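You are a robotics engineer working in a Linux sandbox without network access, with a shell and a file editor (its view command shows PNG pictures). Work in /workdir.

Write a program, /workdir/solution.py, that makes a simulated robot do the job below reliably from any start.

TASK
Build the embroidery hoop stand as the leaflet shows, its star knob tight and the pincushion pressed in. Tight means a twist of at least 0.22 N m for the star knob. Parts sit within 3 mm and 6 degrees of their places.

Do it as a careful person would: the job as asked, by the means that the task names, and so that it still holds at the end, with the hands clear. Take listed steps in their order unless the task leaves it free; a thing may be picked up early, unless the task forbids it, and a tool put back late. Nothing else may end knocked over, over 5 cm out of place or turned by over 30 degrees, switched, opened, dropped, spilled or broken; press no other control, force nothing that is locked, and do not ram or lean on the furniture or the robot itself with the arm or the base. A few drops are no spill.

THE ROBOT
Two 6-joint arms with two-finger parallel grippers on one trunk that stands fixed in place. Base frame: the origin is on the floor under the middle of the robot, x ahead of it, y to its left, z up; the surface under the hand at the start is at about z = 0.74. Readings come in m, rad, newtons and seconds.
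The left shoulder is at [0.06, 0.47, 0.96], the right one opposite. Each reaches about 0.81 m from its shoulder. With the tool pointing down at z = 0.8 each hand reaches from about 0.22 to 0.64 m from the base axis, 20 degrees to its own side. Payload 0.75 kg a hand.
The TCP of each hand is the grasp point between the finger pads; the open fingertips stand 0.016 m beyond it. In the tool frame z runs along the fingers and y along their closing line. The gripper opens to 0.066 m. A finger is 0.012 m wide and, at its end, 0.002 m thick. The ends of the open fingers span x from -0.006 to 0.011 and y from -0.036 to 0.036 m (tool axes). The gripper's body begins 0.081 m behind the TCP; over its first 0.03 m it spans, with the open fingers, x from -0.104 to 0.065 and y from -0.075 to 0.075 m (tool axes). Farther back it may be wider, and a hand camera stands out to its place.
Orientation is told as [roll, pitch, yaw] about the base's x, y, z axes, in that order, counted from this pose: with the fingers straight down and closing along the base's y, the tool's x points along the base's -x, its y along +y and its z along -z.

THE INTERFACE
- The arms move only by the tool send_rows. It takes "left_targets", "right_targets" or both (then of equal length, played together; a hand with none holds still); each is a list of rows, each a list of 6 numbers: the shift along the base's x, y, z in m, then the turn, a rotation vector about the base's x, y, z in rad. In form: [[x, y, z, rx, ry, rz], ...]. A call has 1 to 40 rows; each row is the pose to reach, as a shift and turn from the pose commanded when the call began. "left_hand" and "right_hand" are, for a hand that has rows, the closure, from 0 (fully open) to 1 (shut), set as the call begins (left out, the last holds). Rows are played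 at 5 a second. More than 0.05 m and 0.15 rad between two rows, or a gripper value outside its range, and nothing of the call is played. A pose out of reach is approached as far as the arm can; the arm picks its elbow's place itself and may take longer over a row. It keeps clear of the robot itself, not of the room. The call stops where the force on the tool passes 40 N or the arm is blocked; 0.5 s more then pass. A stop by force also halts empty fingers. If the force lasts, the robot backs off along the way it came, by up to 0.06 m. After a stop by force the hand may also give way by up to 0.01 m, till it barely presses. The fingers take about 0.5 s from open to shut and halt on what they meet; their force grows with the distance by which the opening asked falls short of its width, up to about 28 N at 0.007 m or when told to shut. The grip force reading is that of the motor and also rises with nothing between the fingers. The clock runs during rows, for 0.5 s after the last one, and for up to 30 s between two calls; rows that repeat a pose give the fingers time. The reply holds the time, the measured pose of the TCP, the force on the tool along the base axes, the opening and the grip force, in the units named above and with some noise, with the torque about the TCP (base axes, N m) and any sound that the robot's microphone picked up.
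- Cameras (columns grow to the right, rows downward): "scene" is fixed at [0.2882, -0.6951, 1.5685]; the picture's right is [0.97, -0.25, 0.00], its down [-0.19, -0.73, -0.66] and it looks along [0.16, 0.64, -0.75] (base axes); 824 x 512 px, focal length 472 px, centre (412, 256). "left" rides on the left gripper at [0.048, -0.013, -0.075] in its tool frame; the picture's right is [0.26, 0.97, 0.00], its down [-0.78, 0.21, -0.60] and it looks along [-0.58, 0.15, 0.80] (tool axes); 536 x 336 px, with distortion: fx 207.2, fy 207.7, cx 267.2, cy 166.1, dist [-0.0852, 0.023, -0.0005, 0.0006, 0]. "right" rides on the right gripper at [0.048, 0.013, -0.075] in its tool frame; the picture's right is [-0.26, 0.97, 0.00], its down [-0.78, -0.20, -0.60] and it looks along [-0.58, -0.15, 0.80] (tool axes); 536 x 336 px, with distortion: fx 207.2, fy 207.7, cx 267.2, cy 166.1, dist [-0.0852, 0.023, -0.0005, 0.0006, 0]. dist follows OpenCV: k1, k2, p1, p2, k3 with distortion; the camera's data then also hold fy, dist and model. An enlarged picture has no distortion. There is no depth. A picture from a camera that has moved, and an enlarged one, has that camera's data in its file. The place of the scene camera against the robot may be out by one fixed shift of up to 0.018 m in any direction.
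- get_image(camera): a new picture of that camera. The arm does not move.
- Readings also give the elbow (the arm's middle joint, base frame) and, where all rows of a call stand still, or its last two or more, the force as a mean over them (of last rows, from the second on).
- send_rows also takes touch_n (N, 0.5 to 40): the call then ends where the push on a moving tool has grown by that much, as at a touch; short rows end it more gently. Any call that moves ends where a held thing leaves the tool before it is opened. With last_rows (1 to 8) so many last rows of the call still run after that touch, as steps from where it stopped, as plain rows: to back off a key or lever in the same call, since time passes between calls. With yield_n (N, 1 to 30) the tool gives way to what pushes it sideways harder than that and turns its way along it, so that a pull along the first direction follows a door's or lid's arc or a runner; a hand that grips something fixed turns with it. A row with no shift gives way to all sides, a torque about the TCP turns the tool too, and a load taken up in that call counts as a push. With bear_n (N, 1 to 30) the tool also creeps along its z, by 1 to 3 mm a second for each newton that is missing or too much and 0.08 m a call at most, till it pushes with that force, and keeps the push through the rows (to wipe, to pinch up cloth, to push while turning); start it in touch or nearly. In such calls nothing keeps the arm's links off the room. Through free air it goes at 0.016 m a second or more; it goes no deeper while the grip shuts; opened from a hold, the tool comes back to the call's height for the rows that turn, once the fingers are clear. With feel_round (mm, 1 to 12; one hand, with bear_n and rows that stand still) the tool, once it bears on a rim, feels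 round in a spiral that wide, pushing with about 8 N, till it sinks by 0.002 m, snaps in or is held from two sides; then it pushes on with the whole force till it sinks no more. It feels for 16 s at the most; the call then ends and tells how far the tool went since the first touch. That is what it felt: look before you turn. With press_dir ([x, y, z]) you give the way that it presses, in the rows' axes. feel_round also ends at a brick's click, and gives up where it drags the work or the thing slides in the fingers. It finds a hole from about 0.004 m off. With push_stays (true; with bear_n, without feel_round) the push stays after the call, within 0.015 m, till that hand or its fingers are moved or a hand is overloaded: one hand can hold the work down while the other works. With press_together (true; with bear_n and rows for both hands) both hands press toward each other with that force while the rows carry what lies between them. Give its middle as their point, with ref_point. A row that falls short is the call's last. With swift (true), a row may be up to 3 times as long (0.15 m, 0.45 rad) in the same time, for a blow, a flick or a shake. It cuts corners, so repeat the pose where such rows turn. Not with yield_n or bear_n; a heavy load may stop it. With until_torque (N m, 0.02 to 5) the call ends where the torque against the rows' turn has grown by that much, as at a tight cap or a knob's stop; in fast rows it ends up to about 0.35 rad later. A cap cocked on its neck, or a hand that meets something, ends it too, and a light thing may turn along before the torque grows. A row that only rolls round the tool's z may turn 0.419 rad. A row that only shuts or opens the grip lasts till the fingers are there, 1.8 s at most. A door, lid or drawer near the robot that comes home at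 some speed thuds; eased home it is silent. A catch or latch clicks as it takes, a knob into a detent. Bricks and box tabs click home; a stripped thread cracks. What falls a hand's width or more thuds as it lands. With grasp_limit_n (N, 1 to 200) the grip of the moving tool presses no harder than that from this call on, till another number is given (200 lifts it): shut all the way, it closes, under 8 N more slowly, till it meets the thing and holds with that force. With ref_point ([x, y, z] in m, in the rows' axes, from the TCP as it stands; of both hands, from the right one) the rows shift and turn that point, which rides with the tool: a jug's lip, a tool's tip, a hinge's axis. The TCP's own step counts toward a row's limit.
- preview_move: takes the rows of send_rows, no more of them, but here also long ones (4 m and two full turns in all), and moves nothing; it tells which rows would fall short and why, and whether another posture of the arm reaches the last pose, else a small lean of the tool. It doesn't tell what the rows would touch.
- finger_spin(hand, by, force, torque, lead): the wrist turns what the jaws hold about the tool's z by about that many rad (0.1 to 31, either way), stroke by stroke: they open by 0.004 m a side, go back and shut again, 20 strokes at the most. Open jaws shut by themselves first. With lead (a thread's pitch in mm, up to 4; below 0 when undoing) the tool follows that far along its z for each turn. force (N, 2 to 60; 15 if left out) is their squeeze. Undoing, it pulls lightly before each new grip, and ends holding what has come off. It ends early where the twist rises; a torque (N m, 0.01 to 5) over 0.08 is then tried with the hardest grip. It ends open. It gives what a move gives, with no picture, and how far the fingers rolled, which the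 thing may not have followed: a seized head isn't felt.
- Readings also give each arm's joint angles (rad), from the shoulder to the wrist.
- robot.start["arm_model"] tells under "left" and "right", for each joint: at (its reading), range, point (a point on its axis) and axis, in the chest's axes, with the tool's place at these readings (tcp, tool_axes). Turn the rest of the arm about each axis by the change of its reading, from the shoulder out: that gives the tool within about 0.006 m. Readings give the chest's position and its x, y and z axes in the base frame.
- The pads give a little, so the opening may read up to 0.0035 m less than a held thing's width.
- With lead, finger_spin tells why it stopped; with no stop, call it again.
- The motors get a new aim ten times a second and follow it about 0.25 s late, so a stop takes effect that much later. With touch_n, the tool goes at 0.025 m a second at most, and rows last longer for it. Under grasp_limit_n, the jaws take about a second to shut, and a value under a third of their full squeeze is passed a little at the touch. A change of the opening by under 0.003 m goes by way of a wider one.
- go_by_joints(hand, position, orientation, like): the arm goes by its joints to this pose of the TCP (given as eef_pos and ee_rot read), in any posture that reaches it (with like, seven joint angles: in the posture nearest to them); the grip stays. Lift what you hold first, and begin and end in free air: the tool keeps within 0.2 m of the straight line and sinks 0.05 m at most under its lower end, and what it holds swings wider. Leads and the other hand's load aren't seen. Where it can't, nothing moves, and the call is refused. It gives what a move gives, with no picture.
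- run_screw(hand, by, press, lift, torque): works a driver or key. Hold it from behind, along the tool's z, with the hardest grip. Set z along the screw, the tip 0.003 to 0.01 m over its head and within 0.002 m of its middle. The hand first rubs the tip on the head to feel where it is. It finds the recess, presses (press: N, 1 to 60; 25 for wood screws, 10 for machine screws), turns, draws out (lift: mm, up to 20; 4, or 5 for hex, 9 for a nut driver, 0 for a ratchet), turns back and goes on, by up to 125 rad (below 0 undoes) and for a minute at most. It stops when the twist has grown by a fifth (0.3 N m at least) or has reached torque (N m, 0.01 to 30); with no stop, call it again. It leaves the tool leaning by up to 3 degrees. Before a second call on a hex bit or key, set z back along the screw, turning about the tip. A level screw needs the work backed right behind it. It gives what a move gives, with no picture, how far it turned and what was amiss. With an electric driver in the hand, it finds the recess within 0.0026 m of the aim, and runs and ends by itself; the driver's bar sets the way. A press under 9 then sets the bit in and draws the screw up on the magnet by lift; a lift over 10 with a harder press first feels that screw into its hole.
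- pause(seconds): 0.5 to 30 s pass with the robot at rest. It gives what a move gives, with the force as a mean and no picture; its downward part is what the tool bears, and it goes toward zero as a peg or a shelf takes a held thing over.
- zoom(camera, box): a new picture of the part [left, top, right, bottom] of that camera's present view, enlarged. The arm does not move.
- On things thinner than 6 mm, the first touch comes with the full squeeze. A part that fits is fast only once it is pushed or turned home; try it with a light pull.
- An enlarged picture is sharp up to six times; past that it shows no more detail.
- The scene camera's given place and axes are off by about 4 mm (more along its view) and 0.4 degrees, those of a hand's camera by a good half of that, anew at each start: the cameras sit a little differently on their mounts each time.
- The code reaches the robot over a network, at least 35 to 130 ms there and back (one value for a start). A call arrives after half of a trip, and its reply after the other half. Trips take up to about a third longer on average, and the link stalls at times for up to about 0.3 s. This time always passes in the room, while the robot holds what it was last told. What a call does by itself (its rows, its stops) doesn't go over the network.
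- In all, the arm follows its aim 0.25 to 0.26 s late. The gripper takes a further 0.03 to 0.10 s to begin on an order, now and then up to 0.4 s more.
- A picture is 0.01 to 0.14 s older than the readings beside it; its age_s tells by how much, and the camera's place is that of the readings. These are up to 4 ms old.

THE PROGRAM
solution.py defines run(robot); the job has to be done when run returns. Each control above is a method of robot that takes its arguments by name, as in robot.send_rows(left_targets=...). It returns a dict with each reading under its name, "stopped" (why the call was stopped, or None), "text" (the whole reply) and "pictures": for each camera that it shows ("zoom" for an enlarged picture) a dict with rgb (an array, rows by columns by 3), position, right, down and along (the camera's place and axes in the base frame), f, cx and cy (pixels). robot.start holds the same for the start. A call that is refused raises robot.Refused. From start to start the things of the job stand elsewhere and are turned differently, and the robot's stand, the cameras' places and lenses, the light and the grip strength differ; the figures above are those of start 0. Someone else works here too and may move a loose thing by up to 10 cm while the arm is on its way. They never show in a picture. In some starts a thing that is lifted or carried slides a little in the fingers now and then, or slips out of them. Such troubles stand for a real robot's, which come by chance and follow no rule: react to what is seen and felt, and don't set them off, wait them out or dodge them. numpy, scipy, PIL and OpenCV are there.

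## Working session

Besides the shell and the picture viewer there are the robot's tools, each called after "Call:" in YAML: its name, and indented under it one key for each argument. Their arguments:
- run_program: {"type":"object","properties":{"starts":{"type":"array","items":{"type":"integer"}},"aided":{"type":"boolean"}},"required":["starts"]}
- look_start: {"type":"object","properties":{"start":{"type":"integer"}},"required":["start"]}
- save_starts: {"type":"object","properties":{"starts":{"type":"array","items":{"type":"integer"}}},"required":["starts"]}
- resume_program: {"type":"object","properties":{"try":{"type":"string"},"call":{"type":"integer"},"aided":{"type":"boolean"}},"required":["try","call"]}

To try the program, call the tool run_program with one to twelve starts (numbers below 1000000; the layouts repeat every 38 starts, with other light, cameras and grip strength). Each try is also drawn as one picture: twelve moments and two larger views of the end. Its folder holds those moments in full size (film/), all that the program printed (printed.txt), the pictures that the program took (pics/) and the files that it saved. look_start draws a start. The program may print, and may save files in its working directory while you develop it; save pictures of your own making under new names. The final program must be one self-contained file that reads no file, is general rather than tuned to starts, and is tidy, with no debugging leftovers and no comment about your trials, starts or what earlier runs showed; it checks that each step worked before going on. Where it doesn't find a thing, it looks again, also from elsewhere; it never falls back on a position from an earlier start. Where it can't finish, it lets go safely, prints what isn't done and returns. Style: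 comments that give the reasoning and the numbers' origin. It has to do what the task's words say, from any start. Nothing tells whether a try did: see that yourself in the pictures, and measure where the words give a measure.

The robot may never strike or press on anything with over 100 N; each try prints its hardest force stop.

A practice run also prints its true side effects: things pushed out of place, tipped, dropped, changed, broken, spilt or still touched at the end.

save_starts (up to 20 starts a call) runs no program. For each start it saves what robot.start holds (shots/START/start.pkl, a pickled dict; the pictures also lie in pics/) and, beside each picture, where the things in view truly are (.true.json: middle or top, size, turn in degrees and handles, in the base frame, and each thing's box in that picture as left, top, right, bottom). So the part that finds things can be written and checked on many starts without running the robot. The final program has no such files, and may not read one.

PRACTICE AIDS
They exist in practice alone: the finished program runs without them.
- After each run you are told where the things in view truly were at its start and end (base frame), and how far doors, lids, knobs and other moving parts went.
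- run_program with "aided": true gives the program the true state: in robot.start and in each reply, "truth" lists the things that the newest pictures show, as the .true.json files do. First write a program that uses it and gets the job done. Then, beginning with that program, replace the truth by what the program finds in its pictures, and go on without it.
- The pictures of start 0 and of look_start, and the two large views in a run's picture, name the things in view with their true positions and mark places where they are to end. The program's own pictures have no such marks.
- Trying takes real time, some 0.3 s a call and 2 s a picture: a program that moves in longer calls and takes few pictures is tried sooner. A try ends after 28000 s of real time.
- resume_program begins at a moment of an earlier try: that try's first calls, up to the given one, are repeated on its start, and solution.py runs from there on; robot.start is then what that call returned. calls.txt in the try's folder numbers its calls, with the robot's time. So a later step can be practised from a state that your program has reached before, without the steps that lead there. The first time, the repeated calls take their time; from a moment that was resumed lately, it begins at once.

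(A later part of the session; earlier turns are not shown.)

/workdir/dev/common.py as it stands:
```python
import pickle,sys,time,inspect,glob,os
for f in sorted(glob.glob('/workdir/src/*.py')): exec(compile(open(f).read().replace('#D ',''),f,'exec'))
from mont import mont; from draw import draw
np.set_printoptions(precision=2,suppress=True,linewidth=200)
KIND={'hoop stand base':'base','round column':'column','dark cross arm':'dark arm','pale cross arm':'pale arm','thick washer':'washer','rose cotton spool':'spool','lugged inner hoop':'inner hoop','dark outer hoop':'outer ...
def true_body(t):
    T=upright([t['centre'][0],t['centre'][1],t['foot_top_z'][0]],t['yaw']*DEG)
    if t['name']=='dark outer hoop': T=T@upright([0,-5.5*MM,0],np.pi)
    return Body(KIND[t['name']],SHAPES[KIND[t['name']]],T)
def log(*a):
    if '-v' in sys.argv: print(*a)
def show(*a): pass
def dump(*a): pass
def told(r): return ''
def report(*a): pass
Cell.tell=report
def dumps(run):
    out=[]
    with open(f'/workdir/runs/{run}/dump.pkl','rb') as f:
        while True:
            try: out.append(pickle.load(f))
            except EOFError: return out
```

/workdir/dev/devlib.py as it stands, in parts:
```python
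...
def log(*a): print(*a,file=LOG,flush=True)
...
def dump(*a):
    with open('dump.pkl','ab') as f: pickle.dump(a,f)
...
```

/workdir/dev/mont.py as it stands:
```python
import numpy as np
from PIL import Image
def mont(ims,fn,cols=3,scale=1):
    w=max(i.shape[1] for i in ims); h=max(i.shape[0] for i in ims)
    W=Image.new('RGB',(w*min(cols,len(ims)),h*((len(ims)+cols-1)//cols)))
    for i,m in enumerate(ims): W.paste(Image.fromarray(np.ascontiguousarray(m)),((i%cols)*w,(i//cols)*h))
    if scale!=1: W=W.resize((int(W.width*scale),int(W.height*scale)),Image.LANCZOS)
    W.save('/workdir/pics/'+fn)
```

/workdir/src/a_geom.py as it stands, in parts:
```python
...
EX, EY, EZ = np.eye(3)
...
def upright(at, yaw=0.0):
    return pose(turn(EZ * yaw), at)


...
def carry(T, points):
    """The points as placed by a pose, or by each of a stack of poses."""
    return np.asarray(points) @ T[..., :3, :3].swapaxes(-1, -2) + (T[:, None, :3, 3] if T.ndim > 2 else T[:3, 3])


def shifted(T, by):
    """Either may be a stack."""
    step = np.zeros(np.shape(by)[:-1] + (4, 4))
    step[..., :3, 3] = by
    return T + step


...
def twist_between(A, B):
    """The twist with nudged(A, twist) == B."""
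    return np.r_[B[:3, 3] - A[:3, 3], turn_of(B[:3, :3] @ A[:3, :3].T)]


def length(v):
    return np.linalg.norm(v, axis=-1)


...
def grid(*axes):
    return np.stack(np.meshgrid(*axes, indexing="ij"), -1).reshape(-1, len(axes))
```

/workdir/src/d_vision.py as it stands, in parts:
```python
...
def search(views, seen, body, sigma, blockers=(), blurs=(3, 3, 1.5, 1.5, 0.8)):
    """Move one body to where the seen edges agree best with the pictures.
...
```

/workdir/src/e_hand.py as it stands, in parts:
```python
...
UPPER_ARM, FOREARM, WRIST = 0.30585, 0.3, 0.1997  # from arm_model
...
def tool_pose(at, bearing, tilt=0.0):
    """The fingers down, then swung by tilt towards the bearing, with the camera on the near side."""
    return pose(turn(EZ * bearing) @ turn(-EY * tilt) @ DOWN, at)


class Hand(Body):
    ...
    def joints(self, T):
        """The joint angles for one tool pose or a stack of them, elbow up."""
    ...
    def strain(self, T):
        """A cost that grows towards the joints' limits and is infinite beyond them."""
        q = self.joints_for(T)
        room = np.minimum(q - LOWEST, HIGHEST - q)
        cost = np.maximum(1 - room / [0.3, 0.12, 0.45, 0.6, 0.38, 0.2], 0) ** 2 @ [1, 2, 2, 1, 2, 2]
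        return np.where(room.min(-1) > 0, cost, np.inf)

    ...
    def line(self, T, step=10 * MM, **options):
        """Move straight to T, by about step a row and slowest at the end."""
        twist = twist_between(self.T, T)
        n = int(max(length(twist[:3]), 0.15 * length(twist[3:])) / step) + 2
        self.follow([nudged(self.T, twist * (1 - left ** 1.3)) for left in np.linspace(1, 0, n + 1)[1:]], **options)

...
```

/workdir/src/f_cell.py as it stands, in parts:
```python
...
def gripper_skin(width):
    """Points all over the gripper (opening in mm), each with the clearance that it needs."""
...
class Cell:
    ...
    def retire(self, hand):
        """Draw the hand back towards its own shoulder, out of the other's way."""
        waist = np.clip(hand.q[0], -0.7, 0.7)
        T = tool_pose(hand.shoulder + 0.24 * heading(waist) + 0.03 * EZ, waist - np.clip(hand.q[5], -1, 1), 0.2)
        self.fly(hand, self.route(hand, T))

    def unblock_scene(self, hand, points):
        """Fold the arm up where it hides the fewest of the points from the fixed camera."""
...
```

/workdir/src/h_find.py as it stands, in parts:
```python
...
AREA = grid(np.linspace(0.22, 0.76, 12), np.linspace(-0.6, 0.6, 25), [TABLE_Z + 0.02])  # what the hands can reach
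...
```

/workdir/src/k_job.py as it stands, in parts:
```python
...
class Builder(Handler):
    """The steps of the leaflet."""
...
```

```bash
cd /workdir; cat dev/build.sh dev/e9.py dev/devlib.py; grep -h "robot's body" runs/021_start3/calls.txt | head -3 | cut -c1-600; grep -a "robot's body" runs/021_start3/log.txt runs/021_start12/log.txt | cut -c1-400
```

```text
#!/bin/sh
# usage: build.sh [dev tail file]; lines marked "#D " are live in dev builds and dropped from the final one
cd /workdir
if [ -n "$1" ]; then cat src/*.py | sed 's/#D //' > solution.py; cat dev/devlib.py dev/$1 >> solution.py; else cat src/*.py | grep -v '#D ' > solution.py; fi
python -m py_compile solution.py && rm -rf __pycache__; date +%T
LIMIT=1700
def run(robot):
    c=Builder(Spy(robot)); log(time.strftime('%T')); c.robot.limit=LIMIT
    try:
        c.take_stock(); c.build(); log('BUILT')
    except (Lost,Trouble) as e: log('GAVE UP',repr(e),c.undone[:1])
    except Exception: log('FAILED',traceback.format_exc()[-900:])
    c.robot.limit=1e9; c.stand_down()
    log('END',c.robot.t,'calls',c.robot.calls,'pics',c.robot.n,'cpu %.0f'%time.process_time(),time.strftime('%T'))
import pickle, time, traceback
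np.set_printoptions(precision=2, suppress=True, linewidth=200)
LOG=open('log.txt','a')
def log(*a): print(*a,file=LOG,flush=True)
NSHOW=[0]
def show(fit,views,label):
    ims=[]
    for view in views:
        m=(255*(view.rgb/255.)**.7).astype('uint8')
        for t in fit.traces:
            if t.view is not view: continue
            P,gap,cr=t.match(0.6); uv=view.project(P)[0]; k=max(1,int(1/max(np.median(t.share)*1.5,.1)))
            for (u,v),c in list(zip(uv,cr))[::k]: cv2.circle(m,(int((u-.5)*16),int((v-.5)*16)),10,(0,255,0) if c>.4 else (0,120,255),-1,cv2.LINE_AA,4)
        if view.camera.T[2,1]>0: m=m[::-1,::-1]
        ims.append(cv2.resize(m,(536,332)))
    if len(ims)>2: ims+=[0*ims[0]]*(len(ims)%2); m=np.vstack([np.hstack(ims[i:i+2]) for i in range(0,len(ims),2)])
    else: m=np.hstack(ims)
    NSHOW[0]+=1; cv2.imwrite('v%03d.jpg'%NSHOW[0],m[...,::-1],[cv2.IMWRITE_JPEG_QUALITY,92]); print('v%d'%NSHOW[0],end='',file=LOG)
KIND={'hoop stand base':'base','round column':'column','dark cross arm':'dark arm','pale cross arm':'pale arm','thick washer':'washer','rose cotton spool':'spool','lugged inner hoop':'inner hoop','dark outer hoop':'outer hoop','hoop leg':'leg','star knob':'knob','pincushion':'pincushion','hoop parts board':'board','leg parts board':'board'}
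def true_body(t):
    T=upright([t['centre'][0],t['centre'][1],t['foot_top_z'][0]],t['yaw']*DEG)
    if t['name']=='dark outer hoop': T=T@upright([0,-5.5*MM,0],np.pi)
    return Body(KIND[t['name']],SHAPES[KIND[t['name']]],T)
def dump(*a):
    with open('dump.pkl','ab') as f: pickle.dump(a,f)
import re
SEEN=collections.Counter()
def told(r):
    s=' | '.join(l for l in r['text'].splitlines() if not l.startswith(('left_','right_','chest','time_s'))); k=re.sub(r'[-\d.]+|left|right','',s); SEEN[k]+=1
    return s if SEEN[k]<5 else ''
TRUTH={}
class Spy:
    def __init__(s,r): s.r=r; s.n=0; s.calls=0; s.t=0; s.limit=1e9
    def __getattr__(s,k):
        if k not in ('send_rows','go_by_joints','finger_spin','pause','get_image'): return getattr(s.r,k)
        def f(**a):
            if s.t>s.limit: s.limit+=60; raise Lost('out of dev time')
            s.calls+=1; r=getattr(s.r,k)(**a); s.t=r.get('time_s',s.t); return r
        return f
    def zoom(s,**k):
        r=s.r.zoom(**k); s.n+=1; s.calls+=1; tr=[t for t in r.get('truth') or [] if t['name'] in KIND]
        for t in tr:
            if set(t)-{'name','centre','size','yaw','tilt','foot_top_z','box'} and SEEN[t['name']]<2: SEEN[t['name']]+=1; log('TRUTH',t)
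        for t in tr: TRUTH[t['name'],round(t['centre'][1]/.03) if t['name']=='hoop leg' else 0]=t
        return r
def tell(c,what,hand,seat): log('     '+what,(c.offset(hand.held,seat)/spread(1,1))[:3],'F',hand.reply[hand.name+'_wrist_force'],'w %.1f'%(hand.width/MM),'t',hand.reply['time_s'])
Cell.tell=tell
def report(c,views):
    log('brink',c.brink*1000,'views',len(views),'missing',c.missing(),'t',c.hands[1].reply['time_s'],time.strftime('%T'))
    if not TRUTH: return log('; '.join('%s %.2f %s %.0f'%(b.name,b.merit,(b.centre/MM).round(),tilt_of(b.T)/DEG) for b in c.things))
    near=lambda b,m: min([t for t in TRUTH.values() if KIND[t['name']]==b.name],key=lambda t:length((b.centre-m-t['centre'])[:2]))
    m=(c.things[0].centre-near(c.things[0],0)['centre'])*[1,1,0]
    A=np.array([b.centre for b in c.things]); B=np.array([near(b,m)['centre'] for b in c.things]); a,b=A@[1,1j,0],B@[1,1j,0]
    rot=(b[0]-b[1])/(a[0]-a[1]); e=(a-a[:2].mean())*rot/abs(rot)-(b-b[:2].mean()); E=np.c_[e.real,e.imag,(A-B)[:,2]*[x.name!='board' for x in c.things]]
    log('STOCK','; '.join('%s %.2f'%(b.name,b.merit)+' %s tilt %.0f/%d'%((e/MM).round(),tilt_of(b.T)/DEG,near(b,m)['tilt']) for b,e in zip(c.things,E) if b.merit<SURE or length(e)>3*MM or abs(tilt_of(b.T)/DEG-near(b,m)['tilt'])>2))
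runs/021_start3/log.txt:   TOLD right hand out of reach, approached as far as the arm can: row 2 (row 2: the arm would meet the robot's body; short by 0.004 m and 0.0 rad) | right joints allow a turn about the tool's z of: [3.665, -2.269]
runs/021_start3/log.txt:   TOLD right hand out of reach, approached as far as the arm can: row 1 (row 1: the arm would meet the robot's body; short by 0.004 m and 0.0 rad) | right joints allow a turn about the tool's z of: [3.665, -2.269]
runs/021_start12/log.txt:   TOLD right hand out of reach, approached as far as the arm can: row 19 (row 19: the arm would meet the robot's body; short by 0.005 m and 0.0 rad) | right joints allow a turn about the tool's z of: [0.0, -0.175]
runs/021_start12/log.txt:   TOLD right hand out of reach, approached as far as the arm can: row 5 (row 5: the arm would meet the robot's body; short by 0.006 m and 0.017 rad) | right joints allow a turn about the tool's z of: [0.0, -0.175]
```

```bash
cd /workdir; cat src/c_parts.py src/g_evidence.py
```

```text
# ---------------------------------------------------------------- the kit and the gripper
# All sizes are in mm, measured from enlarged pictures. A part's origin is the
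# middle of its underside, with z up as it sits in the finished stand.

POST, PIN, SOCKET = (-35, 0), (82, 42), (82, -38)  # places on the base
LEG_CIRCLE = 60  # radius on which the four legs stand
SLABS = {"board": 16, "base": 24}  # what other things can lie on, and how high
TENONS = {"leg": 11, "pincushion": 10}  # what can stand in a hole, and how deep
HOMES = {"leg": [(x, -60) for x in (-90, -30, 30, 90)], "pincushion": [(0, 55)]}  # those holes, in the legs' board
PEGS = [(-30, -120), (90, -120)]  # spare pegs on that board


def base_shape():
    return (Shape(3).box((-115, 115), (-75, 75), (2.6, 24), "wood")  # the slab stands on low feet
            .box((-44, -26), (-6, 6), (24, 71.2), "steel")
            .box((-43, -27), (-5, 5), (71.2, 73), "steel")
            .rod(3.85, 73, 91.2, "steel", at=POST, bevel=(0, 1))
            .rod(2.7, 24, 54, "brass", at=PIN, bevel=(0, 1))
            .rod(6.5, 12, 24, None, at=SOCKET).done())


def cross_arm_shape(paint, notch, web, slot):
    shape = Shape(2.5).box((-76, 76), (-16, 16), (0, 14), paint).box((-16.45, 16.45), (-16, 16), notch, None)
    shape.box((-slot[0], slot[0]), (-slot[1], slot[1]), web, None)
    for x in (-LEG_CIRCLE, LEG_CIRCLE):
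        shape.rod(4.3, 0, 14, None, at=(x, 0))
    return shape.done()


def inner_hoop_shape():
    shape = Shape(3).rod(76, 3, 17, "wood", bore=69, bevel=(0, 1.5)).rod(80.5, 0, 3, "wood", bore=69)
    for k in (1, -1):
        shape.box((50 * k, 72 * k), (-10, 10), (0, 12), "wood").rod(4.7, 0, 12, None, at=(k * LEG_CIRCLE, 0))
        shape.box((-10, 10), (50 * k, 72 * k), (0, 12), "wood").rod(4.7, 0, 12, None, at=(0, k * LEG_CIRCLE))
    return shape.done()


def outer_hoop_shape():
    shape = Shape(3).rod(83, 0, 13.7, "dark", bore=76.8)
    for k in (1, -1):
        shape.box((5.2 * k, 10.8 * k), (-94, -81), (2.3, 11.5), "brass")
    thumb_screw = [(x, -89.7 + 4.5 * np.cos(a), 7 + 4.5 * np.sin(a))
                   for x in (-24, -14) for a in np.arange(6) * 60 * DEG]
    return shape.hull(thumb_screw, "brass").done()


def knob_shape():
    return (Shape(1.5).lathe([(0, 8), (18, 8), (18, 22), (0, 22)], "black", lobes=1.3)
            .rod(18.6, 7, 8, "black").rod(9, 0, 7, "black").done())


def cushion_shape():
    dome = [(19.9 * np.cos(a), 28.4 + 15.3 * np.sin(a)) for a in np.arange(-12, 90, 10) * DEG]
    return (Shape(2).rod(5.9, 0, 10, "wood", bevel=(1, 0)).rod(19.6, 10, 25.3, "wood", bevel=(2.4, 0))
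            .lathe([(0, dome[0][1]), *dome, (0, 43.7)], "red", smooth=True).done())


def spool_shape():
    return (Shape(1.5).rod(13, 0, 3.1, "wood", bore=3.5).rod(10, 3.1, 36.9, "rose", bore=3.5)
            .rod(12.4, 5.2, 34.8, "rose", bore=3.5).rod(13, 36.9, 40, "wood", bore=3.5).done())


def leg_shape():
    return (Shape(1.5).rod(4, 0, 11, "wood", bevel=(1, 0)).rod(7, 11, 82, "wood")
            .rod(4, 82, 92, "wood", bevel=(0, 1)).done())


SHAPES = {
    "base": base_shape(),
    "board": Shape(5).box((-120, 120), (-150, 150), (0, 16), "green").done(),
    "peg": Shape(2).rod(3.2, 16, 29, "wood").done(),
    "spool": spool_shape(),
    "pincushion": cushion_shape(),
    "column": Shape(2).rod(20.8, 0, 36, "dark", bore=11.1).done(),
    "dark arm": cross_arm_shape("dark", notch=(7, 14), web=(0, 7), slot=(9.45, 6.45)),
    "pale arm": cross_arm_shape("wood", notch=(0, 7), web=(7, 14), slot=(6.45, 9.45)),
    "washer": Shape(1.5).rod(13.6, 0, 6, "brass", bore=4.25).done(),
    "knob": knob_shape(),
    "leg": leg_shape(),
    "inner hoop": inner_hoop_shape(),
    "outer hoop": outer_hoop_shape(),
}


def finger_shape(side, sections):
    """A piece of a finger, in the tool's axes, from sections (z, x from, x to, y from, y to)."""
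    corners = [(x, side * y, z) for z, x0, x1, y0, y1 in sections for x in (x0, x1) for y in (y0, y1)]
    return Shape(2).hull(corners, "black")


FINGER = [(16, -1.27, 8.27, 0, 2), (-15, -11.6, 15.15, 2.65, 13.5), (-35, -18, 20, 4, 22),
          (-42, -21, 28, 5, 24), (-52, -22, 28, 5, 25), (-58, -17, 21, 6, 25), (-72, -17, 21, 6, 25)]
FINGER_PIECES = {side: [finger_shape(side, FINGER[a:b]).done() for a, b in ((0, 2), (1, 3), (2, 6), (5, 7))]
                 for side in (1, -1)}


def palm_shape():
    shape = Shape(6).box((-18, 23), (-75, 75), (-93, -71), "black").box((-24, 26), (-75, 75), (-98, -93), "black")
    shape.box((-36, 33), (-35, 35), (-215, -90), "black")
    camera, bracket = [(23, -83), (49, -94), (64, -83), (55, -72)], [(-100, -97), (-111, -119), (-68, -140), (-36, -125)]
    for outline, half_width in ((camera, 24), (bracket, 30)):
        shape.hull([(x, y, z) for x, z in outline for y in (-half_width, half_width)], "black")
    return shape.done()


PALM = palm_shape()


# ---------------------------------------------------------------- searching the table

# Mean and spread of each paint in View's channels, with a green board as white and the
# brighter parts of the picture as brightness 0.
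PAINTS = {
    "wood": ((-0.1, 0.25, 0.20), (0.35, 0.04, 0.05)), "green": ((0.05, 0, 0), (0.3, 0.04, 0.04)),
    "dark": ((-0.7, 0.26, 0.05), (0.35, 0.09, 0.07)), "black": ((-0.7, 0.03, -0.07), (0.35, 0.06, 0.05)),
    "red": ((-0.45, 1.1, -0.09), (0.5, 0.2, 0.07)), "rose": ((-0.4, 0.85, -0.23), (0.5, 0.2, 0.08)),
    "brass": ((-0.1, 0.28, 0.5), (0.6, 0.09, 0.12)),
}
TABLE_HUE = np.array([0.31, 0.2])
# How far from upright a thing can come to rest (degrees); the others look alike upside down.
STEEPEST = {"board": 0, "base": 0, "inner hoop": 25, "outer hoop": 25, "knob": 180, "pincushion": 180}


def paint_maps(views, casts):
    """For each view, how like each paint its pixels are, at half size.

    Exposure differs from picture to picture and the colour cast from camera to
    camera; both are read off the work area, which is mostly bare table.
    casts keeps each camera's first one, as closer views may show no table.
    """
    colours = []
    for view in views:
        uv = view.project(AREA)[0]
        uv = uv[view.holds(uv)].astype(int)
        colours.append(np.vstack([view.image[uv[:, 1], uv[:, 0]], view.image[50::100, 50::200].reshape(-1, 3)]))
    for view, own in zip(views, colours):
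        hues = np.vstack([c for v, c in zip(views, colours) if v.camera.name == view.camera.name])[:, 1:]
        cast = np.median(hues[np.argsort(length(hues - TABLE_HUE - 0.03))[:len(hues) // 3]], 0) - TABLE_HUE
        cast = casts.setdefault(view.camera.name, cast)
        image = cv2.pyrDown(view.image) - np.r_[np.percentile(own[:, 0], 70), cast].astype(np.float32)
        yield [np.exp(-0.5 * (((image - mean) / width) ** 2).sum(2)) for mean, width in np.float32(list(PAINTS.values()))]


class Evidence:
    """What the views show between two corners of the table, gathered in cells above it.

    A cell holds the edge that the views see through it, as a quadratic form of
    its direction, and the paints. Only where a thing really is do the views
    agree, and any pose of a shape can be rated by looking up a few cells.
    """

    def __init__(self, views, casts, low, high, cell=3 * MM):
        self.low, self.cell = np.r_[low[:2], TABLE_Z], cell
        axes = [np.arange(a, b, cell) for a, b in zip(self.low, np.maximum(high, [-1, -1, TABLE_Z + 0.062]))]
        self.size = np.array([len(axis) for axis in axes])
        self.columns = grid(axes[0], axes[1], [TABLE_Z])
        self.floor = np.full(len(self.columns), TABLE_Z)
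        sums = np.zeros((len(self.columns), self.size[2], 7 + len(PAINTS)), np.float32)
        i, j = np.triu_indices(3)
        for view, paints in zip(views, paint_maps(views, casts)):
            uv, depth = view.project(self.columns + 20 * MM * EZ)
            seen = np.flatnonzero((np.abs(uv / view.size - 0.5) < 0.55).all(1) & (view.f / depth > 330))
            for live in np.array_split(seen, len(seen) // 20000 + 1) if len(seen) else ():
                level = int(np.clip(np.log2(0.6 * cell * view.f / np.median(depth[live])) + 0.5, 0, 5))
                at = view.project(self.columns[live, None] + (axes[2] - TABLE_Z)[:, None] * EZ)[0]
                R, slant = view.camera.T[:3, :3], (uv[live] - view.c) / view.f
                a, b = ((R[:, k] - slant[:, k:k + 1] * R[:, 2]).astype(np.float32) for k in (0, 1))
                norm = np.where(i == j, -2, -4).astype(np.float32) / (a * a + b * b).sum(1, keepdims=True)
                forms = np.stack([a[:, i] * a[:, j] - b[:, i] * b[:, j], a[:, i] * b[:, j] + b[:, i] * a[:, j]], 1)
                layers = [sample(view.field(level), at / 2 ** level) @ (forms * norm[:, None])]
                layers += [sample(paint, at / 2) for paint in paints] + [np.ones(at.shape[:2], np.float32)]
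                sums[live] += np.dstack(layers) * view.holds(at)[..., None]
        sums += np.r_[0.1 * (i == j), [0.05] * len(PAINTS), 0.5].astype(np.float32)  # an unseen cell may hold anything
        sums = (sums[..., :-1] / sums[..., -1:]).reshape(-1, 6 + len(PAINTS))
        self.edges, self.paints = sums[:, :6].copy(), sums[:, 6:].copy()

    def index(self, P):
        cells = np.clip((P - self.low) / self.cell + 0.5, 0, self.size - 1).astype(np.int32)
        return (cells[..., 0] * self.size[1] + cells[..., 1]) * self.size[2] + cells[..., 2]

    def explain(self, body):
        """Take out what a known thing accounts for; a slab becomes a floor for others."""
        around = grid(*[(-self.cell, 0, self.cell)] * 3)
        edges = carry(body.T, np.vstack([body.shape.sharp[:, :3], body.shape.points]))
        self.edges[self.index(edges[:, None] + around)] = 0
        paint = self.paints[:, list(PAINTS).index(body.shape.sketch[1])]
        if body.name in SLABS:
            within = -body.distance(self.columns + 8 * MM * EZ)
            self.floor[within > 3 * MM] = TABLE_Z + SLABS[body.name] * MM
            paint[np.repeat(within > -5 * MM, self.size[2])] *= 0.3 if body.name == "base" else 0
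        else:
            paint[self.index(body.points[:, None] + around)] = 0

    def painted(self, shape, R, at):
        """How much of the shape's paint there is within it, and how much round it, at each pose."""
        _, paint, spots = shape.sketch
        likeness = self.paints[self.index(spots @ R.swapaxes(-1, -2) + at[..., None, :]), list(PAINTS).index(paint)]
        return likeness[..., :32].mean(-1), likeness[..., 32:].mean(-1)

    def edged(self, P, along):
        i, j = np.triu_indices(3)
        along = along.astype(np.float32)
        return np.einsum("npk,npk->np", self.edges[self.index(P)], along[..., i] * along[..., j]).clip(-0.05, 0.5).mean(1)

    def brink(self):
        """The table's front edge, where the wood begins, as (x at y = 0, slope)."""
        lines, y = grid(np.arange(0.2, 0.42, 2 * MM), np.arange(-0.2, 0.2, 0.005)), np.arange(-0.45, 0.45, 0.01)
        P = (lines[:, :1] + lines[:, 1:] * y)[..., None] * EX + y[:, None] * EY + TABLE_Z * EZ
        wood = [self.paints[self.index(P + k * 12 * MM * EX), list(PAINTS).index("wood")].mean(1) for k in (1, -1)]
        return lines[np.argmax(self.edged(P, 0 * P + EY) * (wood[0] - wood[1]).clip(0))]

    def spin(self, body):
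        """Turn a nearly round thing about its axis until its lugs, lobes or clamp are where they are seen."""
        lines = body.shape.sharp
        poses = np.array([body.T @ upright(0, angle) for angle in np.arange(0, 360, 2) * DEG])
        turned = poses[:, :3, :3].swapaxes(1, 2)
        P = lines[:, :3] @ turned + poses[:, None, :3, 3]
        merit = self.edged(P, lines[:, 3:6] @ turned)
        if body.name == "outer hoop":
            clamp = length(lines[:, :2]) > 86 * MM
            merit += 0.3 * self.paints[self.index(P[:, clamp]), list(PAINTS).index("brass")].mean(1)
        body.local = poses[merit.argmax()]

    def rate(self, shape, R, xy, lines):
        """The merits and heights of the shape, turned by each R and let down at each xy."""
        turned = R.swapaxes(1, 2)
        P = lines[:, :3] @ turned + np.c_[xy, np.zeros(len(xy))][:, None]
        height = (self.floor[self.index(P) // self.size[2]] - P[..., 2]).max(1) + shape.low[2]
        P[..., 2] += height[:, None]
        within, around = self.painted(shape, R, np.c_[xy, height])
        return self.edged(P, lines[:, 3:6] @ turned) * (0.03 + np.maximum(within - 0.6 * around, 0)), height

    def guesses(self, name, count):
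        """The likeliest poses of the named thing, best first and unlike each other."""
        shape, steepest = SHAPES[name], STEEPEST.get(name, 90) * DEG
        lines, rng = shape.sketch[0], np.random.default_rng(0)
        tilts = np.minimum(np.r_[np.zeros(1500), rng.uniform(0, steepest, 3000), [np.pi / 2] * 500], steepest)
        spins = rng.uniform(0, 2 * np.pi, (2, len(tilts)))
        turns = Rotation.from_euler("ZXZ", np.c_[spins[0], tilts, spins[1]]).as_matrix()
        turns = turns[(np.ptp(turns[:, 2] @ lines[:, :3].T, axis=1) < 0.055) | (tilts == 0)]  # else it would fall
        # Each try puts some edge point of the shape over a cell that holds an edge and some of its paint.
        paint = self.paints[:, list(PAINTS).index(shape.sketch[1])]
        lure = (length(self.edges) * (paint + 0.02) ** 2).reshape(len(self.columns), -1).max(1).astype(float) + 1e-9
        R = turns[rng.integers(len(turns), size=40000)]
        xy = self.columns[rng.choice(len(lure), len(R), p=lure / lure.sum()), :2] \
            - np.einsum("nij,nj->ni", R[:, :2], lines[rng.integers(len(lines), size=len(R)), :3])
        merit = np.concatenate([self.rate(shape, R[k:k + 2000], xy[k:k + 2000], lines)[0] for k in range(0, len(R), 2000)])
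        # The best then climb by random steps, in the end rated by all their edges.
        for keep, step in ((1500, 6), (500, 5), (200, 4), (200, 2.5), (60, 2), (60, 1)):
            best = np.argsort(-merit)[:keep]
            R, xy = R[best], xy[best]
            lines = lines if keep > 100 else np.vstack([lines, shape.sharp[::2, :6]])
            merit = self.rate(shape, R, xy, lines)[0]
            for k in range(16):
                swivel = rng.normal(size=(keep, 3)) * [steepest > 0, steepest > 0, 1] * 0.6 * step * MM / shape.radius
                new_R = Rotation.from_rotvec(swivel).as_matrix() @ R
                new_xy = xy + rng.normal(size=(keep, 2)) * 0.6 * step * MM + ((R - new_R) @ shape.centre)[:, :2]
                if k % 4 == 0:
                    spin = np.pi if k == 0 else rng.uniform(0, 2 * np.pi, (keep, 1))
                    new_R, new_xy = R @ Rotation.from_rotvec(spin * EZ).as_matrix(), xy
                new = self.rate(shape, new_R, new_xy, lines)[0]
                better = new > merit
                R[better], xy[better], merit[better] = new_R[better], new_xy[better], new[better]
            merit = merit * self._novelty(xy + (R @ shape.centre)[:, :2], merit)
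        found = []
        for k, height in zip(np.argsort(-merit), self.rate(shape, R, xy, lines)[1][np.argsort(-merit)]):
            body = Body(name, shape, pose(R[k], np.r_[xy[k], height]))
            #D body.merit = merit[k]
            if len(found) < count and all(other.distance(body.points).max() > 1.5 * self.cell for other in found):
                found.append(body)
        return found

    @staticmethod
    def _novelty(places, merit):
        """Marks down tries that have many better ones at the same place, so that other places stay in the race."""
        ahead = ((length(places[:, None] - places) < 15 * MM) & (merit > merit[:, None])).sum(1)
        return 1 / (1 + 3 * ahead / len(merit))
```

```bash
cd /workdir
cat > dev/e12.py <<'E'
def run(robot):
    c=Builder(robot); rng=np.random.default_rng(int(abs(robot.start['left_eef_pos'][0])*1e4)); out=[]; t0=time.time()
    log(list(robot.start), robot.start['arm_model']['right'].keys(), [h.shoulder for h in c.hands])
    for h in c.hands: c.unblock_scene(h,AREA); c.retire(h)
    for k in range(260):
        h=c.hands[k%2]; s=np.sign(h.shoulder[1])
        while True:
            T=tool_pose(np.array([.44,s*rng.uniform(-.05,.6),rng.uniform(.76,.92)]),rng.uniform(-1.2,1.2),rng.uniform(0,1.0))@upright(0,rng.uniform(-2.5,2.5))
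            Ts=np.array([shifted(T,-EX*.007*i) for i in range(38)])
            ok=np.isfinite(h.strain(Ts)); n=int(np.argmin(np.r_[ok,False]))
            if n>20: break
        r=robot.preview_move(**{h.name+'_targets':[twist_between(h.command,t).tolist() for t in Ts[:n]]})
        out.append((h.name,h.shoulder,Ts[:n],h.joints(Ts[:n]),r['text']))
        if k<3: log({a:str(b)[:700] for a,b in r.items()})
        if time.time()-t0>200: break
    pickle.dump(out,open('d.pkl','wb')); log(len(out),time.time()-t0)
E
sh dev/build.sh e12.py
```

```text
22:53:05
```

Call:
run_program:
  starts: [3,12,0,7]
  aided: true

```text
start 3: the program ran to its end; ended at 36 s after 266 calls; force stops 0; side effects: none; picture: runs/022_start3/film.png
truly, at the start (base frame, m): hoop stand base middle [0.519, 0.008, 0.785], turned -90.0 degrees; round column middle [0.311, -0.234, 0.765], turned 16.0 degrees; dark cross arm middle [0.548, 0.237, 0.763], turned 179.0 degrees; pale cross arm middle [0.357, 0.248, 0.763], turned 141.0 degrees; thick washer middle [0.311, -0.372, 0.743], turned -157.0 degrees; rose cotton spool middle [0.53, -0.151, 0.776], turned 145.0 degrees; lugged inner hoop middle [0.555, 0.363, 0.764], turned 79.0 degrees; dark outer hoop middle [0.576, -0.348, 0.76], turned 126.0 degrees; hoop leg middle [0.423, -0.159, 0.791], turned -92.0 degrees; hoop leg middle [0.422, -0.219, 0.791], turned -92.0 degrees; hoop leg middle [0.42, -0.279, 0.791], turned -92.0 degrees; hoop leg middle [0.418, -0.339, 0.791], turned -92.0 degrees; star knob middle [0.388, -0.426, 0.751], turned -51.0 degrees; pincushion middle [0.638, 0.009, 0.761], turned -80.0 degrees; leg parts board middle [0.481, -0.25, 0.755], turned -92.0 degrees; hoop parts board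 middle [0.482, 0.304, 0.748], turned -89.0 degrees
truly, at the end (base frame, m): hoop stand base middle [0.519, 0.008, 0.785], turned -90.0 degrees; round column middle [0.311, -0.234, 0.765], turned 16.0 degrees; dark cross arm middle [0.548, 0.237, 0.763], turned 179.0 degrees; pale cross arm middle [0.357, 0.248, 0.763], turned 141.0 degrees; thick washer middle [0.311, -0.372, 0.743], turned -157.0 degrees; rose cotton spool middle [0.53, -0.151, 0.776], turned 145.0 degrees; lugged inner hoop middle [0.555, 0.363, 0.764], turned 79.0 degrees; dark outer hoop middle [0.576, -0.348, 0.76], turned 126.0 degrees; hoop leg middle [0.423, -0.159, 0.791], turned -92.0 degrees; hoop leg middle [0.422, -0.219, 0.791], turned -92.0 degrees; hoop leg middle [0.42, -0.279, 0.791], turned -92.0 degrees; hoop leg middle [0.418, -0.339, 0.791], turned -92.0 degrees; star knob middle [0.388, -0.426, 0.751], turned -51.0 degrees; pincushion middle [0.638, 0.009, 0.761], turned -80.0 degrees; leg parts board middle [0.481, -0.25, 0.755], turned -92.0 degrees; gold hemmed napkin middle [0.645, -0.574, 0.742], its own corners [[0.588, -0.508, 0.741], [0.587, -0.513, 0.742], [0.591, -0.513, 0.743], [0.592, -0.511, 0.743]], 27% lying open

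start 12: the program ran to its end; ended at 29 s after 266 calls; force stops 0; side effects: none; picture: runs/022_start12/film.png
truly, at the start (base frame, m): hoop stand base middle [0.487, 0.04, 0.785], turned 6.0 degrees; round column middle [0.311, -0.125, 0.774], turned 0.0 degrees; dark cross arm middle [0.352, 0.203, 0.763], turned -178.0 degrees; pale cross arm middle [0.329, 0.348, 0.763], turned -107.0 degrees; thick washer middle [0.42, -0.088, 0.743], turned 137.0 degrees; rose cotton spool middle [0.363, -0.422, 0.76], turned -122.0 degrees; lugged inner hoop middle [0.538, 0.375, 0.764], turned -15.0 degrees; dark outer hoop middle [0.5, -0.257, 0.763], turned -143.0 degrees; hoop leg middle [0.386, -0.157, 0.791], turned -93.0 degrees; hoop leg middle [0.383, -0.217, 0.791], turned -93.0 degrees; hoop leg middle [0.38, -0.277, 0.791], turned -93.0 degrees; hoop leg middle [0.377, -0.337, 0.791], turned -93.0 degrees; star knob middle [0.263, -0.331, 0.759], turned -92.0 degrees; pincushion middle [0.496, -0.253, 0.768], turned -93.0 degrees; leg parts board middle [0.441, -0.25, 0.755], turned -93.0 degrees; hoop parts board middle [0.469, 0.29, 0.748], turned -88.0 degrees
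truly, at the end (base frame, m): hoop stand base middle [0.487, 0.04, 0.785], turned 6.0 degrees; round column middle [0.311, -0.125, 0.774], turned 0.0 degrees; dark cross arm middle [0.352, 0.203, 0.763], turned -178.0 degrees; pale cross arm middle [0.329, 0.348, 0.763], turned -107.0 degrees; thick washer middle [0.42, -0.088, 0.743], turned 137.0 degrees; rose cotton spool middle [0.363, -0.422, 0.76], turned -122.0 degrees; lugged inner hoop middle [0.538, 0.375, 0.764], turned -15.0 degrees; dark outer hoop middle [0.5, -0.257, 0.763], turned -143.0 degrees; hoop leg middle [0.386, -0.157, 0.791], turned -93.0 degrees; hoop leg middle [0.383, -0.217, 0.791], turned -93.0 degrees; hoop leg middle [0.38, -0.277, 0.791], turned -93.0 degrees; hoop leg middle [0.377, -0.337, 0.791], turned -93.0 degrees; star knob middle [0.263, -0.331, 0.759], turned -92.0 degrees; pincushion middle [0.496, -0.253, 0.768], turned -93.0 degrees; leg parts board middle [0.441, -0.25, 0.755], turned -93.0 degrees; gold hemmed napkin middle [0.595, -0.574, 0.742], its own corners [[0.538, -0.508, 0.741], [0.537, -0.513, 0.742], [0.541, -0.513, 0.743], [0.542, -0.511, 0.743]], 27% lying open

start 0: the program ran to its end; ended at 55 s after 266 calls; force stops 0; side effects: none; picture: runs/022_start0/film.png
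truly, at the start (base frame, m): hoop stand base middle [0.523, 0.029, 0.785], turned -89.0 degrees; round column middle [0.305, -0.334, 0.758], turned 100.0 degrees; dark cross arm middle [0.398, 0.104, 0.747], turned -90.0 degrees; pale cross arm middle [0.368, 0.402, 0.757], turned 95.0 degrees; thick washer middle [0.39, -0.07, 0.743], turned 20.0 degrees; rose cotton spool middle [0.375, -0.274, 0.776], turned -24.0 degrees; lugged inner hoop middle [0.59, 0.378, 0.764], turned 26.0 degrees; dark outer hoop middle [0.571, -0.314, 0.761], turned 117.0 degrees; hoop leg middle [0.419, -0.137, 0.791], turned -90.0 degrees; hoop leg middle [0.419, -0.197, 0.791], turned -90.0 degrees; hoop leg middle [0.419, -0.257, 0.791], turned -90.0 degrees; hoop leg middle [0.419, -0.317, 0.791], turned -90.0 degrees; star knob middle [0.317, -0.069, 0.751], turned -95.0 degrees; pincushion middle [0.398, -0.449, 0.761], turned -44.0 degrees; hoop parts board middle [0.528, 0.314, 0.748], turned -92.0 degrees; leg parts board middle [0.479, -0.227, 0.755], turned -90.0 degrees
truly, at the end (base frame, m): hoop stand base middle [0.523, 0.029, 0.785], turned -89.0 degrees; round column middle [0.305, -0.334, 0.758], turned 100.0 degrees; dark cross arm middle [0.398, 0.104, 0.747], turned -90.0 degrees; pale cross arm middle [0.368, 0.402, 0.757], turned 95.0 degrees; thick washer middle [0.39, -0.07, 0.743], turned 20.0 degrees; rose cotton spool middle [0.375, -0.274, 0.776], turned -24.0 degrees; lugged inner hoop middle [0.59, 0.378, 0.764], turned 26.0 degrees; dark outer hoop middle [0.571, -0.314, 0.761], turned 117.0 degrees; hoop leg middle [0.419, -0.137, 0.791], turned -90.0 degrees; hoop leg middle [0.419, -0.197, 0.791], turned -90.0 degrees; hoop leg middle [0.419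, -0.257, 0.791], turned -90.0 degrees; hoop leg middle [0.419, -0.317, 0.791], turned -90.0 degrees; star knob middle [0.317, -0.069, 0.751], turned -95.0 degrees; pincushion middle [0.398, -0.449, 0.761], turned -44.0 degrees; hoop parts board middle [0.528, 0.314, 0.748], turned -92.0 degrees

start 7: the program ran to its end; ended at 46 s after 266 calls; force stops 0; side effects: none; picture: runs/022_start7/film.png
truly, at the start (base frame, m): hoop stand base middle [0.505, 0.03, 0.785], turned -90.0 degrees; round column middle [0.32, 0.112, 0.758], turned -72.0 degrees; dark cross arm middle [0.395, 0.073, 0.747], turned -90.0 degrees; pale cross arm middle [0.343, 0.308, 0.763], turned -90.0 degrees; thick washer middle [0.328, -0.081, 0.743], turned -50.0 degrees; rose cotton spool middle [0.409, -0.399, 0.76], turned -95.0 degrees; lugged inner hoop middle [0.511, 0.309, 0.764], turned -56.0 degrees; dark outer hoop middle [0.554, -0.249, 0.763], turned -140.0 degrees; hoop leg middle [0.435, -0.155, 0.791], turned -90.0 degrees; hoop leg middle [0.435, -0.215, 0.791], turned -90.0 degrees; hoop leg middle [0.435, -0.275, 0.791], turned -90.0 degrees; hoop leg middle [0.435, -0.335, 0.791], turned -90.0 degrees; star knob middle [0.33, -0.201, 0.753], turned 18.0 degrees; pincushion middle [0.627, 0.012, 0.761], turned 69.0 degrees; hoop parts board middle [0.471, 0.308, 0.748], turned -90.0 degrees; leg parts board middle [0.495, -0.245, 0.755], turned -90.0 degrees
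truly, at the end (base frame, m): hoop stand base middle [0.505, 0.03, 0.785], turned -90.0 degrees; round column middle [0.32, 0.112, 0.758], turned -72.0 degrees; dark cross arm middle [0.395, 0.073, 0.747], turned -90.0 degrees; pale cross arm middle [0.343, 0.308, 0.763], turned -90.0 degrees; thick washer middle [0.328, -0.081, 0.743], turned -50.0 degrees; rose cotton spool middle [0.409, -0.399, 0.76], turned -95.0 degrees; lugged inner hoop middle [0.511, 0.309, 0.764], turned -56.0 degrees; dark outer hoop middle [0.554, -0.249, 0.763], turned -140.0 degrees; hoop leg middle [0.435, -0.155, 0.791], turned -90.0 degrees; hoop leg middle [0.435, -0.215, 0.791], turned -90.0 degrees; hoop leg middle [0.435, -0.275, 0.791], turned -90.0 degrees; hoop leg middle [0.435, -0.335, 0.791], turned -90.0 degrees; star knob middle [0.33, -0.201, 0.753], turned 18.0 degrees; pincushion middle [0.627, 0.012, 0.761], turned 69.0 degrees; hoop parts board middle [0.471, 0.308, 0.748], turned -90.0 degrees
```

```bash
cd /workdir; cut -c1-1100 runs/022_start3/log.txt | head -3; for s in 12 0 7; do head -1 runs/022_start$s/log.txt | sed 's/.*\]) \[array/[array/'; done; python - <<'E'
import pickle,re,collections
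c=collections.Counter(); ex=None
for s in (3,12,0,7):
    for n,sh,Ts,q,t in pickle.load(open(f'runs/022_start{s}/d.pkl','rb')):
        c[s,n,"body" in t]+=1
        if 'body' in t: ex=t
print(c); print(ex[:900])
E
```

```text
['stopped', 'text', 'time_s', 'left_eef_pos', 'left_ee_rot', 'left_wrist_force', 'left_torque', 'left_gripper_width', 'left_gripper_force', 'left_joint angles', 'left_elbow', 'right_eef_pos', 'right_ee_rot', 'right_wrist_force', 'right_torque', 'right_gripper_width', 'right_gripper_force', 'right_joint angles', 'right_elbow', 'chest position', 'chest axes', 'truth', 'pictures', 'arm_model'] dict_keys(['at', 'range', 'point', 'axis', 'slides', 'tcp', 'tool_axes']) [array([0.06, 0.47, 0.96]), array([ 0.06, -0.47,  0.96])]
   TOLD left joints allow a turn about the tool's z of: [2.967, -2.967]
   TOLD left joints allow a turn about the tool's z of: [2.967, -2.967]
[array([0.06, 0.47, 0.96]), array([ 0.06, -0.47,  0.96])]
[array([0.06, 0.47, 0.96]), array([ 0.06, -0.47,  0.96])]
[array([0.06, 0.47, 0.96]), array([ 0.06, -0.47,  0.96])]
Counter({(12, 'left', False): 75, (0, 'left', True): 73, (7, 'right', False): 72, (3, 'left', False): 70, (7, 'left', True): 69, (3, 'right', False): 68, (12, 'right', True): 66, (0, 'right', True): 66, (12, 'right', False): 64, (0, 'right', False): 64, (3, 'right', True): 62, (7, 'left', False): 61, (3, 'left', True): 60, (7, 'right', True): 58, (0, 'left', False): 57, (12, 'left', True): 55})
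left hand would fall short: row 29, 30, 31, 32, 33, 34, 35, 36, 37, 38 (row 29: the arm would meet the robot's body; short by 0.005 m and 0.0 rad; no clear posture reaches the last pose from here)
```

```bash
cd /workdir/dev; cat plot.py | head -30; grep -v TOLD ../runs/022_start3/log.txt | sed -n 2,5p | cut -c1-500; cat > body.py <<'E'
from common import *
import pickle,re
R=[];OK=[]
for s in (3,12,0,7):
    for n,sh,Ts,q,t in pickle.load(open(f'../runs/022_start{s}/d.pkl','rb')):
        m=re.search(r"row (\d+): the arm would meet the robot's body",t)
        if m: k=int(m[1])-1; R.append((n,sh,Ts[k],q[k],k)); OK+=[(n,sh,T,qq) for T,qq in zip(Ts[:max(k-2,0)],q)]
        elif 'short' not in t: OK+=[(n,sh,T,qq) for T,qq in zip(Ts,q)]
        else: print(t[:200])
W=np.array([carry(T,-WRIST*EZ) for n,sh,T,q,k in R]); K=np.array([r[4] for r in R])
WO=np.array([carry(T,-WRIST*EZ) for n,sh,T,q in OK])
if __name__=='__main__':
    im=np.full((500,1500,3),255,'uint8')
    f=lambda p:(int(750-p[1]*1000),int(450-p[0]*1000))
    for v in np.arange(-.7,.71,.1): cv2.line(im,f((0,v)),f((.45,v)),(200,200,200)); cv2.line(im,f((v,-.7)),f((v,.7)),(200,200,200))
    for p in WO: cv2.circle(im,f(p),1,(0,180,0),-1)
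    for p,k in zip(W,K): cv2.circle(im,f(p),3,(int(np.clip((p[2]-.88)*1000,0,255)),0,255-int(np.clip((p[2]-.88)*1000,0,255))),-1 if k else 1)
    cv2.imwrite('../pics/a.png',im)
E
python body.py | sed 's/[0-9]//g' | sort | uniq -c | sort -rn | head -5
```

```text
import numpy as np, cv2
def plot(series,w=600,h=250,title=''):
    m=np.full((h,w,3),255,'uint8'); xs=np.concatenate([s[0] for s in series]); ys=np.concatenate([s[1] for s in series])
    x0,x1,y0,y1=xs.min(),xs.max(),ys.min(),ys.max()+1e-9
    for (x,y),c in zip(series,[(0,0,255),(255,0,0),(0,150,0),(0,0,0),(200,120,0),(150,0,150)]):
        P=np.c_[10+(np.array(x)-x0)/(x1-x0)*(w-20),h-10-(np.array(y)-y0)/(y1-y0)*(h-30)].astype(np.int32)
        cv2.polylines(m,[P],False,c,1,cv2.LINE_AA)
        for p in P: cv2.circle(m,tuple(int(v) for v in p),1,c,-1)
    cv2.putText(m,f'{title} y {y0:.1f}..{y1:.1f} x {x0:.1f}..{x1:.1f}',(5,14),0,.45,(0,0,0),1,cv2.LINE_AA); return m
def scatter(series,xr,yr,w=260,h=230,title='',g=10):
    m=np.full((h,w,3),255,'uint8'); f=lambda x,y:(int((x-xr[0])/(xr[1]-xr[0])*w),int(h-(y-yr[0])/(yr[1]-yr[0])*h))
    for v in range(-100,101,g):
        c=(120,)*3 if v==0 else (220,)*3; cv2.line(m,f(v,yr[0]),f(v,yr[1]),c); cv2.line(m,f(xr[0],v),f(xr[1],v),c)
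    for (x,y),c in zip(series,[(0,0,255),(255,0,0),(0,150,0),(0,0,0),(200,120,0),(150,0,150)]):
        for p in zip(x,y): cv2.circle(m,f(*p),1,c,-1)
    cv2.putText(m,title,(5,14),0,.45,(0,0,0),1,cv2.LINE_AA); m[0]=m[:,0]=0; return m
{'stopped': 'None', 'text': 'left hand would fall short: row 1, 2, 3, 4, 5, 6, 7, 8, 9, 10, 11, 12, 13, 14, 15, 16, 17, 18, 19, 20, 21, 22, 23, 24, 25, 26, 27, 28, 29, 30, 31, 32, 33, 34, 35, 36, 37, 38 (row 1: joint 6 at its end (1 is at the shoulder); short by 0.147 m and 0.977 rad; no clear posture reaches the last pose from here)', 'left hand would fall short': 'row 1, 2, 3, 4, 5, 6, 7, 8, 9, 10, 11, 12, 13, 14, 15, 16, 17, 18, 19, 20, 21, 22, 23, 24, 25, 26, 27, 28, 29, 30, 31, 32, 33, 34, 
{'stopped': 'None', 'text': 'every row is in reach', 'every row is in reach': '', 'truth': "[{'name': 'hoop stand base', 'centre': [0.519, 0.008, 0.785], 'size': [0.23, 0.15, 0.091], 'yaw': -90.0, 'tilt': 0, 'foot_top_z': [0.74, 0.831]}, {'name': 'round column', 'centre': [0.311, -0.234, 0.765], 'size': [0.042, 0.04, 0.036], 'yaw': 16.0, 'tilt': 29, 'foot_top_z': [0.737, 0.794]}, {'name': 'dark cross arm', 'centre': [0.548, 0.237, 0.763], 'size': [0.152, 0.032, 0.014], 'yaw': 179.0, 'tilt': 0, '
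{'stopped': 'None', 'text': 'left hand would fall short: row 1, 2, 3, 4, 5, 6, 7, 8, 9, 10, 11, 12, 13, 14, 15, 16, 17, 18, 19, 20, 21, 22, 23, 24, 25, 26, 27, 28, 29, 30, 31, 32, 33, 34, 35, 36, 37, 38 (row 1: joint 6 at its end (1 is at the shoulder); short by 0.132 m and 0.593 rad; no clear posture reaches the last pose from here)', 'left hand would fall short': 'row 1, 2, 3, 4, 5, 6, 7, 8, 9, 10, 11, 12, 13, 14, 15, 16, 17, 18, 19, 20, 21, 22, 23, 24, 25, 26, 27, 28, 29, 30, 31, 32, 33, 34, 
260 112.5858085155487
     52 left hand would fall short: row , , , , , , , , , , , , , , , , , , , , , , , , , , , , , , , , , , , , ,  (row : joint  at its end
     49 right hand would fall short: row , , , , , , , , , , , , , , , , , , , , , , , , , , , , , , , , , , , , ,  (row : joint  at its en
      3 right hand would fall short: row , , , , , , , , , , , , , , , , , , , , , , , , , ,  (row : joint  at its end ( is at the shoulder); short by . m a
      3 left hand would fall short: row , , , , , , , , , , , , , , , , , , , , , , , , ,  (row : joint  at its end ( is at the shoulder); short by . m and .
      2 right hand would fall short: row , , , , , , , , , , , , , , , , , , , , , , , , , , , , , , , ,  (row : joint  at its end ( is at the shoul
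```

View /workdir/pics/a.png

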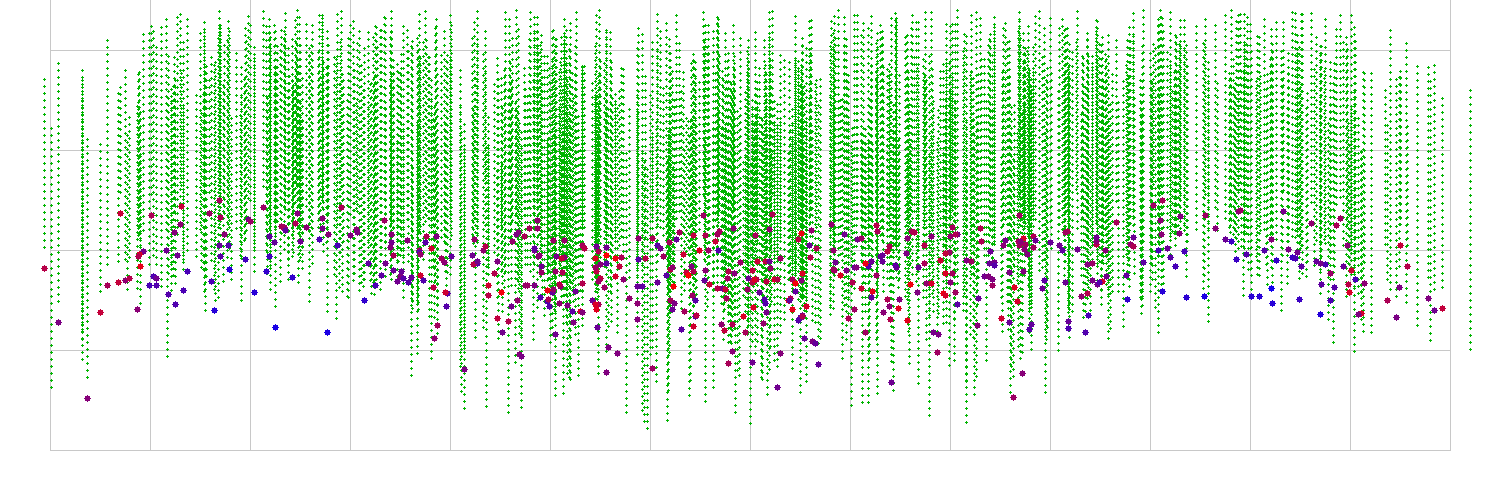

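```bash
cd /workdir/dev; cat > body2.py <<'E'
import io,contextlib
with contextlib.redirect_stdout(io.StringIO()): from body import *
from scipy.optimize import least_squares
R=[r for r in R if r[4]>0]; T=np.array([r[2] for r in R])
def dist(P,a,b,w,r,h):
    d=np.stack([P[...,0]-a,P[...,2]-b,np.abs(P[...,1])-w],-1); box=length(np.maximum(d,0))+np.minimum(d.max(-1),0)
    d=np.stack([np.hypot(P[...,0]-.06,np.abs(P[...,1])-.47)-r,P[...,2]-h],-1); cyl=length(np.maximum(d,0))+np.minimum(d.max(-1),0)
    return np.minimum(box,cyl)
for name,sk in (('skin',gripper_skin(66)[:,:3]),('box',grid(np.linspace(-.104,.065,4),np.linspace(-.075,.075,3),[-.081,-.14]))):
  if name=='box': sk=np.vstack([sk,gripper_skin(66)[:,:3]])
  P=carry(T,sk)
  for x0 in ([.15,.83,.62,.07,1.0,.02],[.12,.9,.62,.07,.95,.02]):
    f=lambda x:dist(P,*x[:5]).min(1)-x[5]
    o=least_squares(f,x0,loss='soft_l1',f_scale=.004); print(name,o.x.round(3),np.percentile(f(o.x),[0,2,10,50,90,98,100]).round(3))
# balls on the tool
def f(x,T=T):
    B=x[5:].reshape(-1,3); P=carry(T,np.c_[B[:,0],0*B[:,0],B[:,1]]); return (dist(P,*x[:5])-B[:,2]).min(1)
x0=np.r_[.15,.83,.62,.07,1.0, 0,-.02,.05, -.06,-.11,.07, .03,-.09,.07, 0,-.09,.09, 0,-.2,.06]
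o=least_squares(lambda x:np.r_[f(x),.05*(x-x0)],x0,loss='soft_l1',f_scale=.004); print(o.x.round(3),np.percentile(f(o.x),[0,2,10,50,90,98,100]).round(3))
E
python body2.py
```

```text
skin [ 0.98  1.65  1.43  0.91  1.71 -0.81] [-0.01 -0.01 -0.    0.    0.    0.01  0.02]
skin [ 4.44  5.11  4.88  4.37  5.17 -4.27] [-0.01 -0.01 -0.    0.    0.    0.01  0.02]
box [ 0.44  1.1   0.87  0.34  1.21 -0.27] [-0.04 -0.03 -0.02  0.    0.01  0.01  0.02]
box [ 0.18  0.93  0.65  0.13  0.99 -0.05] [-0.05 -0.03 -0.02 -0.    0.01  0.02  0.03]
[ 0.16  0.83  0.62  0.06  1.   -0.01 -0.02  0.06 -0.1  -0.09  0.04  0.01 -0.08  0.06 -0.01 -0.08  0.08 -0.   -0.19  0.06] [-0.06 -0.02 -0.01  0.    0.01  0.02  0.02]
```

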